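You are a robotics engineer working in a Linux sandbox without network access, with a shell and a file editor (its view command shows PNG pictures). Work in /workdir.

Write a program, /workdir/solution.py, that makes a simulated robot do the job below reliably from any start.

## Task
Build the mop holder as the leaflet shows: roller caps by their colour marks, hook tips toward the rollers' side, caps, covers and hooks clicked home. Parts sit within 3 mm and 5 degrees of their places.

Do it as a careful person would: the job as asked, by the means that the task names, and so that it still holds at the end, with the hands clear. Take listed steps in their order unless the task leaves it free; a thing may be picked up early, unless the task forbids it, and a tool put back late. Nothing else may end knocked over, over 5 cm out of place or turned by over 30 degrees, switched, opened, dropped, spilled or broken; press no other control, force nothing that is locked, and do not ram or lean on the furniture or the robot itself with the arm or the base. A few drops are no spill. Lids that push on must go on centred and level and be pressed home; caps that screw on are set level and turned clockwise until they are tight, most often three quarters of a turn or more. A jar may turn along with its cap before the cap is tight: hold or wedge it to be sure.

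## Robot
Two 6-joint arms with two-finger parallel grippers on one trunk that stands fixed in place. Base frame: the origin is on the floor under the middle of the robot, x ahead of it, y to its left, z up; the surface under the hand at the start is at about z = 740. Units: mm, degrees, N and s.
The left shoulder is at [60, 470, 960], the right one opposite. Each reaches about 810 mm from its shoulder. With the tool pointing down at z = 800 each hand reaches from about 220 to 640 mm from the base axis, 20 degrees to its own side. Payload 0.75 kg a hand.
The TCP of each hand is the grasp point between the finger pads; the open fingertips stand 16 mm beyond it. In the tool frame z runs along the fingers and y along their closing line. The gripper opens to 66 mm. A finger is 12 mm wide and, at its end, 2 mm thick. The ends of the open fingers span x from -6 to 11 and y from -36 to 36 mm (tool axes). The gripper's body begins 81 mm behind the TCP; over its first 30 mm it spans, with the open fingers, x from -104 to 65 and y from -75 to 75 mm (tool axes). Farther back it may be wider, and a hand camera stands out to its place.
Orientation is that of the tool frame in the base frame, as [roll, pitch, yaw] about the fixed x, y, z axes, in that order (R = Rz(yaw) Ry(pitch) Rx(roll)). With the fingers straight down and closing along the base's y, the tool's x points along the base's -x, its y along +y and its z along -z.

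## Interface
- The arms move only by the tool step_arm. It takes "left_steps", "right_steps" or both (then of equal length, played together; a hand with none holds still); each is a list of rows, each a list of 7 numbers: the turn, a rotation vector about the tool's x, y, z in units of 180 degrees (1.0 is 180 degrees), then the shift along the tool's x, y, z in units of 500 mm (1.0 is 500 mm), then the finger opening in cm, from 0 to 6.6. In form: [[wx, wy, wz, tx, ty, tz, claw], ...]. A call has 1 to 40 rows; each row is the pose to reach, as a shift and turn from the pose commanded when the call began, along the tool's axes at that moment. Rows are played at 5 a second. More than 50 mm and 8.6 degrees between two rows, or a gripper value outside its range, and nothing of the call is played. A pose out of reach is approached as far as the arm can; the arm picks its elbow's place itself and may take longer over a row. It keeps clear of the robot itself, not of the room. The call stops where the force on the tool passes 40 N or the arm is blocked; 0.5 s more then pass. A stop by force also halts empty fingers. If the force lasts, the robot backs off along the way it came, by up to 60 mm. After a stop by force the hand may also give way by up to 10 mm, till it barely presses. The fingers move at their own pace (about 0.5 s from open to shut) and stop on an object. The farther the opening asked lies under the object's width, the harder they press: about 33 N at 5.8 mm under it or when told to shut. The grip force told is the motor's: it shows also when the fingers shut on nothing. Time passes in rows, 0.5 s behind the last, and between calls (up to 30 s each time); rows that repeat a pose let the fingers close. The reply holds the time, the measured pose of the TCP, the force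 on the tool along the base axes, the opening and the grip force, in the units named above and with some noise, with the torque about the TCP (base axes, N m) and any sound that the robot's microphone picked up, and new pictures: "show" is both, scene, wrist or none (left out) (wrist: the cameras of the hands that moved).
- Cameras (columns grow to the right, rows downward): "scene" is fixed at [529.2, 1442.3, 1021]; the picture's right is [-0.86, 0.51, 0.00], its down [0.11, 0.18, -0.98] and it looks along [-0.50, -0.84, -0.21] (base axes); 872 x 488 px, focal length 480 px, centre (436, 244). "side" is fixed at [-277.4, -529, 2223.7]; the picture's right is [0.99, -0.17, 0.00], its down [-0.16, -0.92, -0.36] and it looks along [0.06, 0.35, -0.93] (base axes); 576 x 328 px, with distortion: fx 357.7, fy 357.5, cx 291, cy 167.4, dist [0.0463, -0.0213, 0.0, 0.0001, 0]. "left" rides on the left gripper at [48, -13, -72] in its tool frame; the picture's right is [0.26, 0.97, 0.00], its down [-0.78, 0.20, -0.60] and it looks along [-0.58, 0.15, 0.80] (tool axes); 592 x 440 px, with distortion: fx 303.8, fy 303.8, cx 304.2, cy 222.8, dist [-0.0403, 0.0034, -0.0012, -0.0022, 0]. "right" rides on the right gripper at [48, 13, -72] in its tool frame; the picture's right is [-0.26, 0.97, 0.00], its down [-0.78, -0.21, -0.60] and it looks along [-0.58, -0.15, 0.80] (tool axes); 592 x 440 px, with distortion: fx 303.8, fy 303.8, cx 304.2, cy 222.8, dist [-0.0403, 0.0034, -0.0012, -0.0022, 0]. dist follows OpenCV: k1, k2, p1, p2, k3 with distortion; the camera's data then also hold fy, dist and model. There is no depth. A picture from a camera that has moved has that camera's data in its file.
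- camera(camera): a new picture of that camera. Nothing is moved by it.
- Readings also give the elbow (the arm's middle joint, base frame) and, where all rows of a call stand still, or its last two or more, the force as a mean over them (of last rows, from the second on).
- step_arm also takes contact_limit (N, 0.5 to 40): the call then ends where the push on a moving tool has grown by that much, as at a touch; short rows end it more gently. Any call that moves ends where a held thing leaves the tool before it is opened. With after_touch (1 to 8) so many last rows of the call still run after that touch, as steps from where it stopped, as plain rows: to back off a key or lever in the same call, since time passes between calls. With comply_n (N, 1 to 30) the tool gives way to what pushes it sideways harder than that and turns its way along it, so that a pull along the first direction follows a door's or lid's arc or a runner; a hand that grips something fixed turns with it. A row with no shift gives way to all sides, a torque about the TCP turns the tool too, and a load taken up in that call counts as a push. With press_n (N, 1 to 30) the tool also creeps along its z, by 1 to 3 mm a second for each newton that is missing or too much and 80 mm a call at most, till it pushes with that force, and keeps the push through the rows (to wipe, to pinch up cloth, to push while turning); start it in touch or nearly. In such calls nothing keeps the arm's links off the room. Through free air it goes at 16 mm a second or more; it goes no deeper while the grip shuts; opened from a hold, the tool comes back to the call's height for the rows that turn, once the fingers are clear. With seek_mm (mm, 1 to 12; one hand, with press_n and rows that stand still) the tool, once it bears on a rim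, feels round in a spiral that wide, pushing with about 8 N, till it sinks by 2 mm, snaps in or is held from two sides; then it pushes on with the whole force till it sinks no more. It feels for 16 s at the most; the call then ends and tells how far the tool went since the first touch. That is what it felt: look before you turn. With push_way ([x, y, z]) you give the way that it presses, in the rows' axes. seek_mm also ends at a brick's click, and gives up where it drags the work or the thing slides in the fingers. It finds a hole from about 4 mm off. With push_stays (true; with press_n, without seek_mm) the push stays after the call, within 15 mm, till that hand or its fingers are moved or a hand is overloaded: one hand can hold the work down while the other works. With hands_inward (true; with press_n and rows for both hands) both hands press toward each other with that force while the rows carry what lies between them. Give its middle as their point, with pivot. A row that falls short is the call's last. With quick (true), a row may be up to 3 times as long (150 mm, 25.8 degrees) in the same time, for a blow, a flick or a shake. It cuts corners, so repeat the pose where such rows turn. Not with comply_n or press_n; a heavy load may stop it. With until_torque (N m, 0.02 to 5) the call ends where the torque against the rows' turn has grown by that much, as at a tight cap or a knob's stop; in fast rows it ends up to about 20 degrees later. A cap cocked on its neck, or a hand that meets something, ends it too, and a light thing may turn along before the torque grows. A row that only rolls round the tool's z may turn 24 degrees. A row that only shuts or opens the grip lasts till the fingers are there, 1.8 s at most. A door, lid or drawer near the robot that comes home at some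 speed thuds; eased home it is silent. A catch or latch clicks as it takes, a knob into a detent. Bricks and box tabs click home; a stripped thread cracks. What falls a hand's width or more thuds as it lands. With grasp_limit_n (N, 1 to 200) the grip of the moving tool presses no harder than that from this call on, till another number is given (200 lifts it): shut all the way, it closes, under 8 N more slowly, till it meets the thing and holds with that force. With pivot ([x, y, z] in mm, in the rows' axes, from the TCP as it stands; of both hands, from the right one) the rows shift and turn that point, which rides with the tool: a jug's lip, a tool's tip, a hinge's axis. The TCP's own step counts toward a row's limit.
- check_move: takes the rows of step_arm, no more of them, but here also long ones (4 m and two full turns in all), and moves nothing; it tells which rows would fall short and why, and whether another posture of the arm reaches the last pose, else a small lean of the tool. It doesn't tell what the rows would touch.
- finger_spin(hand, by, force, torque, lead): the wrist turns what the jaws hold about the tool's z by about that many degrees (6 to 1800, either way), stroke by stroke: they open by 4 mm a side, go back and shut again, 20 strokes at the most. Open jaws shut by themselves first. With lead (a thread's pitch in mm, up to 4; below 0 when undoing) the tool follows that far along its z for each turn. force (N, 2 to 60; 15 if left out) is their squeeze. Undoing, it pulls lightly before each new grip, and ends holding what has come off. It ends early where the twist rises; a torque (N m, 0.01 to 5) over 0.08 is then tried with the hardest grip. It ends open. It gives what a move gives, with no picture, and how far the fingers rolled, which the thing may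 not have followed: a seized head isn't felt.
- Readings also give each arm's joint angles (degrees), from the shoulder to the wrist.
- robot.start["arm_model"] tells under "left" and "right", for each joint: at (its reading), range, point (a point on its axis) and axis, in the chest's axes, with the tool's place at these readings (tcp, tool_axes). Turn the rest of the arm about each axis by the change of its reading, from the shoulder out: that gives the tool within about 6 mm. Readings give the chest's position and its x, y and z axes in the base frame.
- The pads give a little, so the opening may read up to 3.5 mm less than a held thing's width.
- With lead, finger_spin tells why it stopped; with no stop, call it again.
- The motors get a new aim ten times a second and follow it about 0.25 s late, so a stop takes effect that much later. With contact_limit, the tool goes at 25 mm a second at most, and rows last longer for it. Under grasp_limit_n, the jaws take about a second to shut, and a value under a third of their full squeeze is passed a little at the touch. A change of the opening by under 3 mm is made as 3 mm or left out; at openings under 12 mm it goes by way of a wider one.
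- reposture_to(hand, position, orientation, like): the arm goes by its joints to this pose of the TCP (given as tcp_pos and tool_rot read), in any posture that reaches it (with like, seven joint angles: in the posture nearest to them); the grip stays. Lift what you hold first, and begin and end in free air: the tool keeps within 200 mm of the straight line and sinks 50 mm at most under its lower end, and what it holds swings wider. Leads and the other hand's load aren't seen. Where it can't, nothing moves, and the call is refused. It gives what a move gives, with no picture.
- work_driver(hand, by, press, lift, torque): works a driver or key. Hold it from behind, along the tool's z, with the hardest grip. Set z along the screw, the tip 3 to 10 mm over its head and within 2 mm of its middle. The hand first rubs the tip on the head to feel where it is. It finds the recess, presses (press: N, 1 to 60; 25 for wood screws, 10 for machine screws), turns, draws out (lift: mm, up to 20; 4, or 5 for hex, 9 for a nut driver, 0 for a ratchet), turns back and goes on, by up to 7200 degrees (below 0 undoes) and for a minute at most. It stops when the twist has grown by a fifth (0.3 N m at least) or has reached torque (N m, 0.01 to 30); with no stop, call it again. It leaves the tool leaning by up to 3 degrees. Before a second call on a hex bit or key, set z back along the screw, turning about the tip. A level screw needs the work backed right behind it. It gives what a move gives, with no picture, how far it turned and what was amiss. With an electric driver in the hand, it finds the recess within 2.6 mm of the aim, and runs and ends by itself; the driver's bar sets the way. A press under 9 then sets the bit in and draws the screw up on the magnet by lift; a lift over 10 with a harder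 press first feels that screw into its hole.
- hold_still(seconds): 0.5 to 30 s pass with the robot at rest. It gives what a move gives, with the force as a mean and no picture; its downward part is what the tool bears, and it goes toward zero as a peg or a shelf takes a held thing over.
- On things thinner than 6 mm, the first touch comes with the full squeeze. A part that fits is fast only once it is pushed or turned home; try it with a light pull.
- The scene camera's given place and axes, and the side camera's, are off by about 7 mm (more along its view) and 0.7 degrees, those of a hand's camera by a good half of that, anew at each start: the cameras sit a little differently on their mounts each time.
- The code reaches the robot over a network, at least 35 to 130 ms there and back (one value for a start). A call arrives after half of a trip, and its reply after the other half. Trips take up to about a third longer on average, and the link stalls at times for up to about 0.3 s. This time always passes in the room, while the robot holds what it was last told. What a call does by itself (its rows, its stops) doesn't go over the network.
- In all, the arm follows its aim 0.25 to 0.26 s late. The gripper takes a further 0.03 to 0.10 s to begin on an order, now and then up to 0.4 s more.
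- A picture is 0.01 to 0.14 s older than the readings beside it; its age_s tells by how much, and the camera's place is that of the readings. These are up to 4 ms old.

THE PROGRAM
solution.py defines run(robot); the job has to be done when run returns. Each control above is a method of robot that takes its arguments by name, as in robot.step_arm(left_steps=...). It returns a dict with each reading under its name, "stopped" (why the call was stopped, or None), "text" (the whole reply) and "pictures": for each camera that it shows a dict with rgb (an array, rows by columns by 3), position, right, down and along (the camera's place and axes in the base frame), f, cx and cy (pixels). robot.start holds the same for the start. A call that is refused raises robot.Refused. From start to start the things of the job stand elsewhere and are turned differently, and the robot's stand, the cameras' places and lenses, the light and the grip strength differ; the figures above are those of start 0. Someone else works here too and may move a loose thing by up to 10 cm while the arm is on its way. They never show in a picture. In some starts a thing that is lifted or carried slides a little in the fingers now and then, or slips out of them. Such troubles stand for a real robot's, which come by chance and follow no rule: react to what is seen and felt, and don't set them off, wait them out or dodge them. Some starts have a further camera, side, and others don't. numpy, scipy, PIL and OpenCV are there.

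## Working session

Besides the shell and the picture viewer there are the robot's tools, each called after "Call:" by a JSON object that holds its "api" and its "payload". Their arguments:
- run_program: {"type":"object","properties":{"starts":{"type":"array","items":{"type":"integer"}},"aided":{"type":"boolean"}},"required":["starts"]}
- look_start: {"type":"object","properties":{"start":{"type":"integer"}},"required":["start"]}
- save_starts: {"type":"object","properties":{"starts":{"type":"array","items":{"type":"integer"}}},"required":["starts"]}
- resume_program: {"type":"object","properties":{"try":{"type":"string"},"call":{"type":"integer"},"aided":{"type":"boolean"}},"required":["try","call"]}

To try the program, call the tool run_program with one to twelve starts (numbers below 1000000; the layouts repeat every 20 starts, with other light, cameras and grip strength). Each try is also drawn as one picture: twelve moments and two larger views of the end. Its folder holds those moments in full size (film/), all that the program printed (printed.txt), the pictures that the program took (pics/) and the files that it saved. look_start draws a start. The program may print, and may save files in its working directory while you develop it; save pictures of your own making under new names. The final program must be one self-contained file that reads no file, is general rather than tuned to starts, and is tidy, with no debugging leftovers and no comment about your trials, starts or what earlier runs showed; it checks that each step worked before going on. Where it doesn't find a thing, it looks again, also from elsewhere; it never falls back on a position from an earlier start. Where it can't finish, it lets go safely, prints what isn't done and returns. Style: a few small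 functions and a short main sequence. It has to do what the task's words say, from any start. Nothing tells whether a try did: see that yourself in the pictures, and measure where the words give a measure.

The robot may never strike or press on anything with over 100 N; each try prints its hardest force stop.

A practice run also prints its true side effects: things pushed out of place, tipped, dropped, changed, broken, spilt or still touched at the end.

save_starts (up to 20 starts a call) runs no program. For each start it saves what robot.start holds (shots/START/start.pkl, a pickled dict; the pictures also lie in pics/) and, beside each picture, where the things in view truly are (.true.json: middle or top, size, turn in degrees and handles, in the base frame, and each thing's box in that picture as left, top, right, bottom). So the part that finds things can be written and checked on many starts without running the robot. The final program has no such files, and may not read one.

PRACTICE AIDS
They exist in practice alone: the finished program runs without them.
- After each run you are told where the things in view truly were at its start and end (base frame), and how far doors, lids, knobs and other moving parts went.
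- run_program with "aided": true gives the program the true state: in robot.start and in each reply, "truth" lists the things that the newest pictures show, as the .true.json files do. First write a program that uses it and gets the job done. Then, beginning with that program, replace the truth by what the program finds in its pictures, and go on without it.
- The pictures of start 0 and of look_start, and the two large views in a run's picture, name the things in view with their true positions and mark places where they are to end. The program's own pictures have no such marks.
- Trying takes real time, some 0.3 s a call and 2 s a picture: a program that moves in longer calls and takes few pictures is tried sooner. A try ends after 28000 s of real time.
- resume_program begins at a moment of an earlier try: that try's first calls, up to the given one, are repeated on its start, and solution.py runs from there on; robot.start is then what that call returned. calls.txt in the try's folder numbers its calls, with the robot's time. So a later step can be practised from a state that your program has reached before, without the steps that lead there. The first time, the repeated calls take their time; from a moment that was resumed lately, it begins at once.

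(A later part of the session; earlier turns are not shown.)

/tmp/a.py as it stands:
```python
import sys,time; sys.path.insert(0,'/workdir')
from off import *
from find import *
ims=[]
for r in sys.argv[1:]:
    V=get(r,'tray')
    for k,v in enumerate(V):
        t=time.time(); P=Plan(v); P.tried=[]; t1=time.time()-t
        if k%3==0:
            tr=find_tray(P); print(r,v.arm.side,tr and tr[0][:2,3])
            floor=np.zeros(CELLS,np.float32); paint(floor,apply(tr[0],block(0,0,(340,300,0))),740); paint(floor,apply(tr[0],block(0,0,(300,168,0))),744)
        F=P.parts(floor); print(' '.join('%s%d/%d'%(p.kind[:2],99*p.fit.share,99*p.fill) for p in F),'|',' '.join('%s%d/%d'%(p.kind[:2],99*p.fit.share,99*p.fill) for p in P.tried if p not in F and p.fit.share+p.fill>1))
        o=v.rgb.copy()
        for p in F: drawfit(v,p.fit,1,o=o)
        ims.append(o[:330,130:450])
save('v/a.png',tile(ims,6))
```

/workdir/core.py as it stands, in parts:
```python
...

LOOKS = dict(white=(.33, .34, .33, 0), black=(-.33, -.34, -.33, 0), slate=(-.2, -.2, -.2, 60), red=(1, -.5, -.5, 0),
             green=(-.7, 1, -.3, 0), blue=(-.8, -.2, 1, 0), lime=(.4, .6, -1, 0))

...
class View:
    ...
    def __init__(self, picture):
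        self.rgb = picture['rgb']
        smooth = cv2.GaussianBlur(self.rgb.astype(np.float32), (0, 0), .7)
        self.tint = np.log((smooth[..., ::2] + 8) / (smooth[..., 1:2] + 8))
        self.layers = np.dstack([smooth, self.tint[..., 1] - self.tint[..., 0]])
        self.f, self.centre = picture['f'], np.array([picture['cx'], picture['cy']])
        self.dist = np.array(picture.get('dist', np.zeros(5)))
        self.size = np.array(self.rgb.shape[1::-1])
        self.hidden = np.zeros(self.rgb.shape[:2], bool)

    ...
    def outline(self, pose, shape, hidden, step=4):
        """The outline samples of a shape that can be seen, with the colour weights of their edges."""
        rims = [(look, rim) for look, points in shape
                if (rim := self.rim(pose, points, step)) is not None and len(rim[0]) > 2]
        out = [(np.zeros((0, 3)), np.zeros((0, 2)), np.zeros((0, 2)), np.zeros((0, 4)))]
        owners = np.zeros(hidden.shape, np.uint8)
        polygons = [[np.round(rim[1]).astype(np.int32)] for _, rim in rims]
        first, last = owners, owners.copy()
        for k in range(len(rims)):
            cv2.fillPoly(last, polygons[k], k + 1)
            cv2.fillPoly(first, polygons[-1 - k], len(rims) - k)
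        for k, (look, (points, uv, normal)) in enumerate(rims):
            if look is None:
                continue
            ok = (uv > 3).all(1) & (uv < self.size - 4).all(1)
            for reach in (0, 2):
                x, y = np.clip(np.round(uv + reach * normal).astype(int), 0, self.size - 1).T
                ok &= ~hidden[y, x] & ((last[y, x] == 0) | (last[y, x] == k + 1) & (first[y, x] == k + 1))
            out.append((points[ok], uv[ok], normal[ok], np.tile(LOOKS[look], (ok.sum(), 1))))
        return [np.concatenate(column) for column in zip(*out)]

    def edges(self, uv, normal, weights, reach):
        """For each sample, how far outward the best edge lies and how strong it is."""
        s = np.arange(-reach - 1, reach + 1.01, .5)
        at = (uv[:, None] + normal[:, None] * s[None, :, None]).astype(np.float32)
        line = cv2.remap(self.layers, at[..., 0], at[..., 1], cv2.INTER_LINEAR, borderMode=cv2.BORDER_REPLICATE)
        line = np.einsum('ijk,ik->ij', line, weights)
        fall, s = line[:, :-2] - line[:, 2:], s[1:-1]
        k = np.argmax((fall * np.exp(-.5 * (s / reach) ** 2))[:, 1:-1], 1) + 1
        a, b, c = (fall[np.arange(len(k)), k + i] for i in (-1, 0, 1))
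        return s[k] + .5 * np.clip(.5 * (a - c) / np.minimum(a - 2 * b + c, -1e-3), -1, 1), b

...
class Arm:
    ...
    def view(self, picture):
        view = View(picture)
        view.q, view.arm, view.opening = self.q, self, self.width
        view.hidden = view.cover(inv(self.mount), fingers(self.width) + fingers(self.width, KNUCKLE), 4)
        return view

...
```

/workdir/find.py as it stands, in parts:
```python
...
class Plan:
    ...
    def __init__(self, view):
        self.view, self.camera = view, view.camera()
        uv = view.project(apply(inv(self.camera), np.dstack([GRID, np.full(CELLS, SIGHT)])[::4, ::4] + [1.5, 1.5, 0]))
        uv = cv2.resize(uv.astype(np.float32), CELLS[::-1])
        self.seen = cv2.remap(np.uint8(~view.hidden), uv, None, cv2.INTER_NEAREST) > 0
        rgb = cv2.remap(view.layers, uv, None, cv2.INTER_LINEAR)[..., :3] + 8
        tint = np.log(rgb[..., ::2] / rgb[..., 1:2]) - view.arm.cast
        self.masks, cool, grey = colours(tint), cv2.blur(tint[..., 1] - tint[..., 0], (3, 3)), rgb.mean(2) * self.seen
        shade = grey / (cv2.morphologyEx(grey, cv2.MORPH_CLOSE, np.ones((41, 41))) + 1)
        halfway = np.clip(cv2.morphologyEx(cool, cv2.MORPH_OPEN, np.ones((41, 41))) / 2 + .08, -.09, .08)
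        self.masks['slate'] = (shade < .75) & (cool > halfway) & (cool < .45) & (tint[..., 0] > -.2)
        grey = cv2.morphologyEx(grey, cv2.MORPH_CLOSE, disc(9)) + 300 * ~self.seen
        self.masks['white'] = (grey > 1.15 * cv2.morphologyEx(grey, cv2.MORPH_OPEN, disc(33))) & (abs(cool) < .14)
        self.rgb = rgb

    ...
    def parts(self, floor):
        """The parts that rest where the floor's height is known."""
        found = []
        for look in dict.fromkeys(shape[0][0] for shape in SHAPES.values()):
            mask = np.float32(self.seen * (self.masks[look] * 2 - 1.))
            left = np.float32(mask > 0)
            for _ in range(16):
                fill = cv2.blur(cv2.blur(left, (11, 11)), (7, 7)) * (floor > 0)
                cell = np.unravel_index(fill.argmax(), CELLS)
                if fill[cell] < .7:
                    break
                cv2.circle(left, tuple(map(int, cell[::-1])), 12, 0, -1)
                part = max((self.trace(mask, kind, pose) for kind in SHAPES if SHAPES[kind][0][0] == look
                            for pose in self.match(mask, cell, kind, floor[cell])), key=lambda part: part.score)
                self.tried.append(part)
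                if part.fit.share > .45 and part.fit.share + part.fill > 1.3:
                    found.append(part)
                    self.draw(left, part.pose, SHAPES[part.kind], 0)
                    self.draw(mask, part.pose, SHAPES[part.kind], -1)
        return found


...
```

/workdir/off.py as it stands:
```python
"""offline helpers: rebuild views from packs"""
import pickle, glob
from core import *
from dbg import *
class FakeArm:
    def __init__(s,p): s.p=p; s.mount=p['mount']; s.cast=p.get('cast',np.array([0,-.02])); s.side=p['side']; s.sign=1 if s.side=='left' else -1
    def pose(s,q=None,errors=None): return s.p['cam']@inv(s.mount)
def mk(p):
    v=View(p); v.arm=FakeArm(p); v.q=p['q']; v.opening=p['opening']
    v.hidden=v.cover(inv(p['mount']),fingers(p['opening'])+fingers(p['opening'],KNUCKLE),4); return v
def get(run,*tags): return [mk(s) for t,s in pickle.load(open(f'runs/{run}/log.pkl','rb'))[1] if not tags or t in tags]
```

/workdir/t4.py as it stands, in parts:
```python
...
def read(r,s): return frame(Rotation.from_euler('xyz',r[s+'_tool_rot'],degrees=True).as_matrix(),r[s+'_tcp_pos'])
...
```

View /workdir/v/a.png

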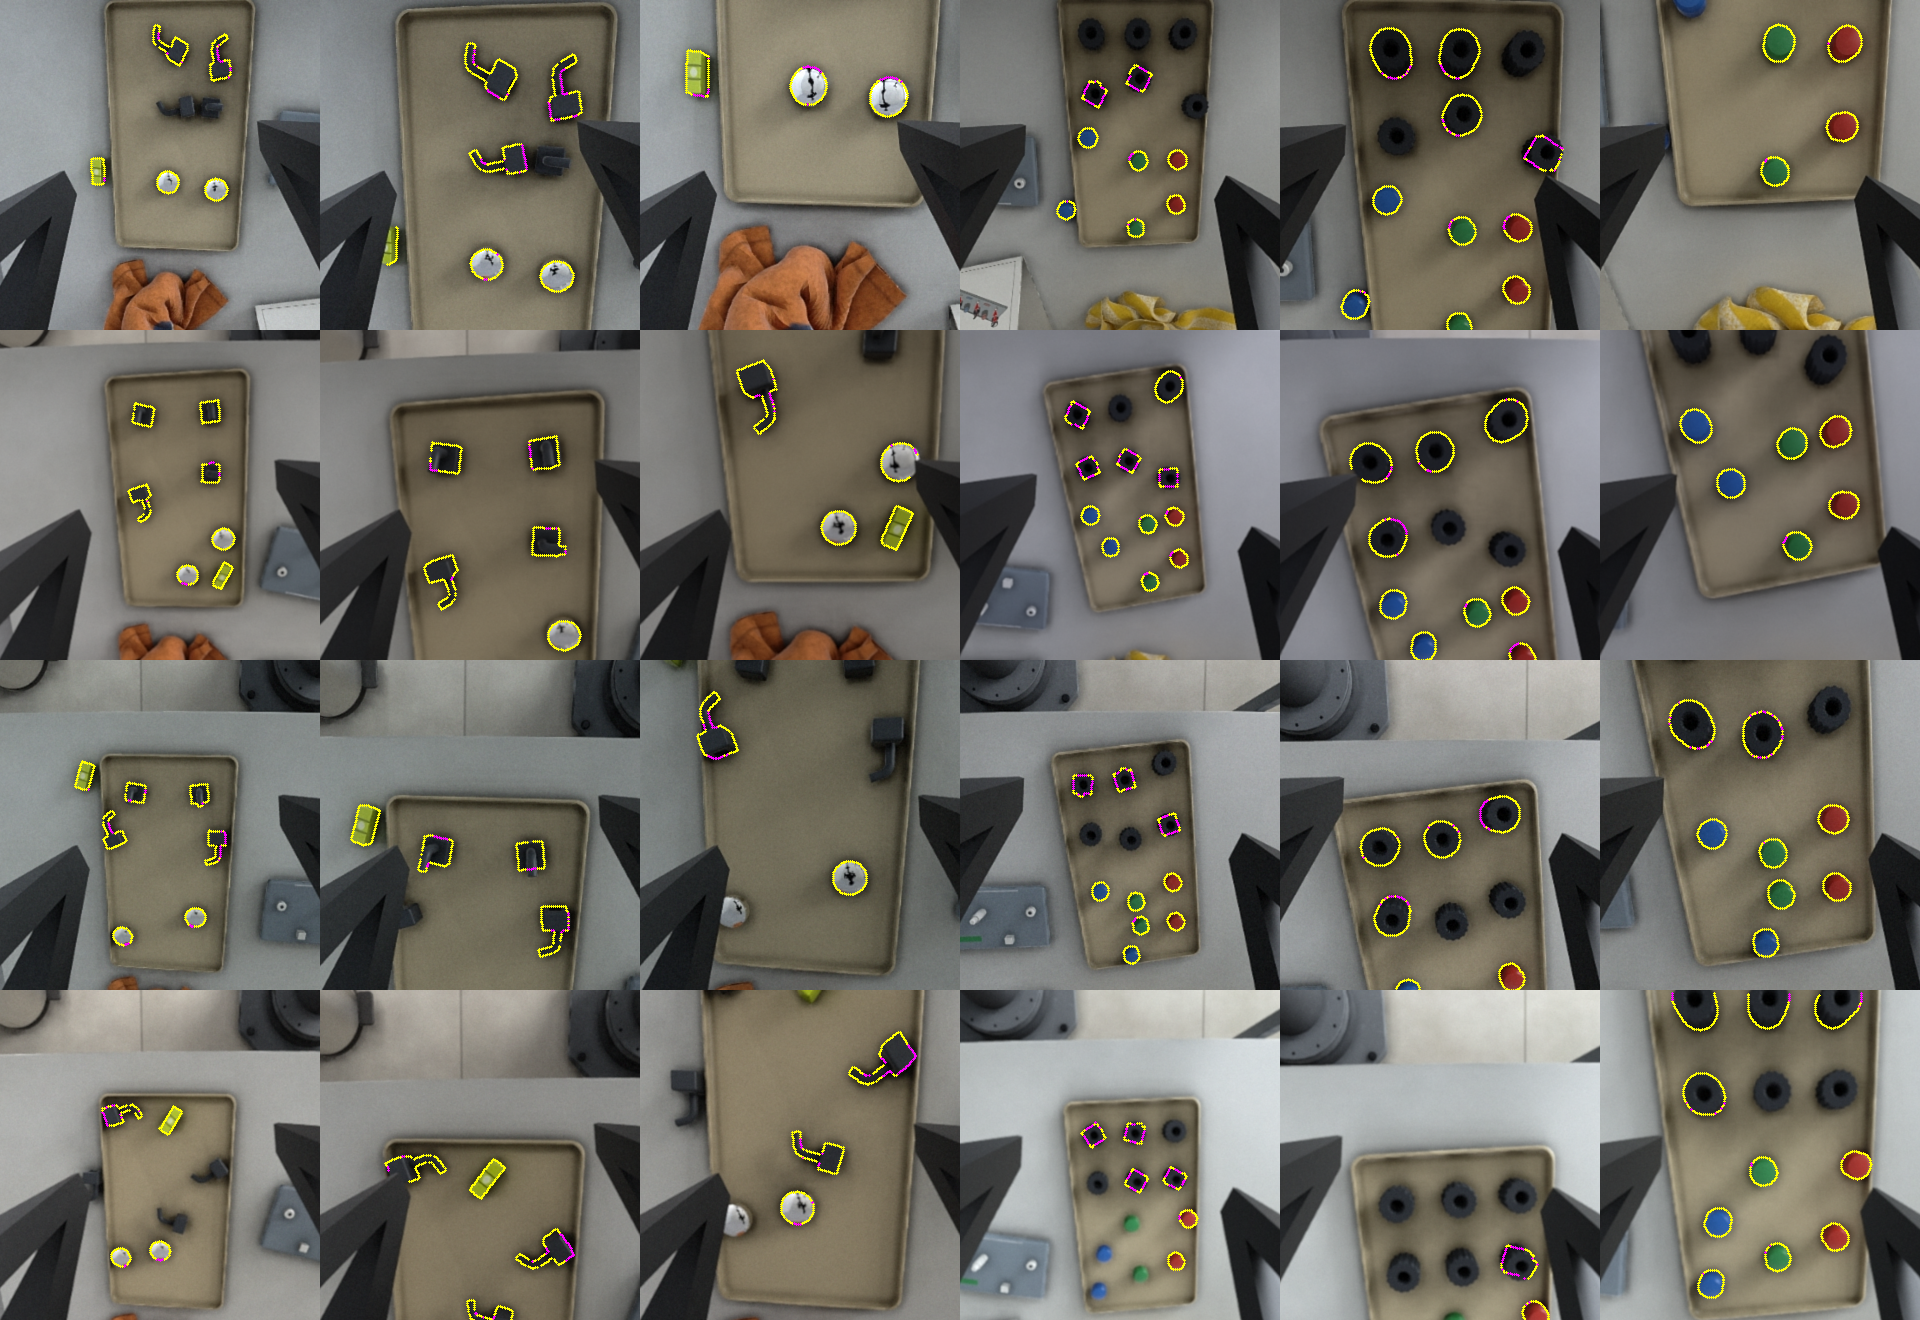

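```bash
cd /workdir && python3 - <<'E'
s=open('core.py').read()
s=s.replace('''LOOKS = dict(white=(.33, .34, .33, 0), black=(-.33, -.34, -.33, 0), slate=(-.2, -.2, -.2, 60), red=(1, -.5, -.5, 0),
             green=(-.7, 1, -.3, 0), blue=(-.8, -.2, 1, 0), lime=(.4, .6, -1, 0))''','''LOOKS = dict(white=(.33, .34, .33), black=(-.33, -.34, -.33), slate=(-1.1, -.1, .85), red=(1, -.5, -.5),
             green=(-1, 1, -.15), blue=(-.8, -.2, 1), lime=(.4, .6, -1))''')
s=s.replace('''        smooth = cv2.GaussianBlur(self.rgb.astype(np.float32), (0, 0), .7)
        self.tint = np.log((smooth[..., ::2] + 8) / (smooth[..., 1:2] + 8))
        self.layers = np.dstack([smooth, self.tint[..., 1] - self.tint[..., 0]])
''','''        self.smooth = cv2.GaussianBlur(self.rgb.astype(np.float32), (0, 0), .7)
        self.tint = np.log((self.smooth[..., ::2] + 8) / (self.smooth[..., 1:2] + 8))
''')
s=s.replace('cv2.remap(self.layers,','cv2.remap(self.smooth,').replace("np.zeros((0, 2)), np.zeros((0, 4)))]","np.zeros((0, 2)), np.zeros((0, 3)))]")
open('core.py','w').write(s)
s=open('find.py').read()
s=s.replace("cv2.remap(view.layers, uv, None, cv2.INTER_LINEAR)[..., :3] + 8","cv2.remap(view.smooth, uv, None, cv2.INTER_LINEAR) + 8")
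s=s.replace("mask = np.float32(self.seen * (self.masks[look] * 2 - 1.))","mask = self.seen * (np.clip(3 * cv2.blur(np.float32(self.masks[look]), (5, 5)), 0, 1) * 2 - 1)")
s=s.replace("left = np.float32(mask > 0)","left = np.float32(self.masks[look] & self.seen)")
open('find.py','w').write(s)
E
python3 /tmp/a.py 016_start20 016_start21 016_start24 016_start30 | cut -c1-200
```

```text
016_start20 right [ 402.5 -423.5]
ho48/90 ho84/93 ho93/92 ho92/50 le88/94 co99/96 co99/97 | 
ho66/96 ho74/97 ho80/94 le99/34 co94/92 co99/95 | ho31/90
le85/91 co78/95 co81/97 | 
016_start20 left [400. 277.]
ro99/84 ro99/91 ro99/89 ro99/88 ro99/89 ro94/89 re99/98 re99/98 bl99/95 bl99/93 gr99/88 gr85/92 | 
ro97/88 ro99/92 ro99/93 ro99/93 ro99/94 ro89/87 re82/96 re99/98 bl96/89 bl99/95 gr99/92 gr99/96 | 
re99/98 re97/98 bl99/35 gr95/95 gr85/95 | 
016_start21 right [ 443.35 -319.68]
ho99/89 ho99/86 ho97/83 ho96/90 le99/96 co99/98 co89/93 | co36/87 co34/80 co23/82
ho99/94 ho95/92 ho93/88 ho97/95 le99/96 co99/96 co96/82 | co18/95 co30/91 co29/89
ho86/86 le99/95 co88/87 co99/94 | 
016_start21 left [444.79 372.42]
ro73/90 ro99/85 ro99/86 ro99/79 ro99/85 ro99/78 re99/98 re91/98 bl99/84 bl99/86 gr88/84 gr99/92 | 
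ro85/92 ro99/95 ro99/91 ro99/90 ro88/82 ro97/92 re84/95 re99/98 bl99/88 bl99/88 gr82/83 gr99/90 | 
ro99/55 ro88/87 ro99/35 re96/98 re99/98 bl99/91 bl99/98 gr99/96 gr94/94 | 
016_start24 right [ 499.76 -374.84]
ho88/92 ho86/87 ho93/93 ho99/91 le96/85 co89/95 co88/90 | ro42/69
ho91/93 ho93/94 ho93/93 le99/93 co94/88 co79/82 | 
ho66/89 ho78/81 co99/96 | ho89/27 co88/39
016_start24 left [488.95 333.59]
ro99/90 ro99/94 ro99/93 ro99/84 ro96/84 ro99/85 re99/98 re99/96 bl99/79 bl99/82 gr99/89 gr99/90 | 
ro99/92 ro97/94 ro99/96 ro97/86 ro99/93 ro93/87 re99/98 re99/95 bl99/86 bl94/68 gr84/90 gr91/85 | co30/93 co31/82 co30/94 co51/53
ro95/90 ro97/93 ro96/94 re99/98 re99/98 bl99/87 bl99/96 gr96/93 gr96/95 | 
016_start30 right [ 505.99 -370.66]
ho83/92 ho78/84 ho93/75 le99/94 co85/93 co95/95 | ho38/67
ho73/89 ho97/89 ho85/72 le99/96 co80/85 co86/89 | 
ho65/90 ho90/96 ho68/61 co91/94 | co88/39
016_start30 left [516.18 343.32]
ro99/79 ro99/86 ro99/85 ro93/70 ro99/75 ro99/81 re91/99 re99/96 bl99/62 bl99/65 gr99/76 gr84/81 | 
ro99/85 ro97/89 ro99/93 ro87/77 ro95/80 ro89/84 re94/97 re99/90 bl99/68 bl99/65 gr73/71 gr77/84 | 
ro95/66 ro99/68 ro97/89 ro99/94 ro99/70 ro99/93 re96/98 re99/98 bl99/82 bl99/88 gr99/91 gr92/96 | 
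```

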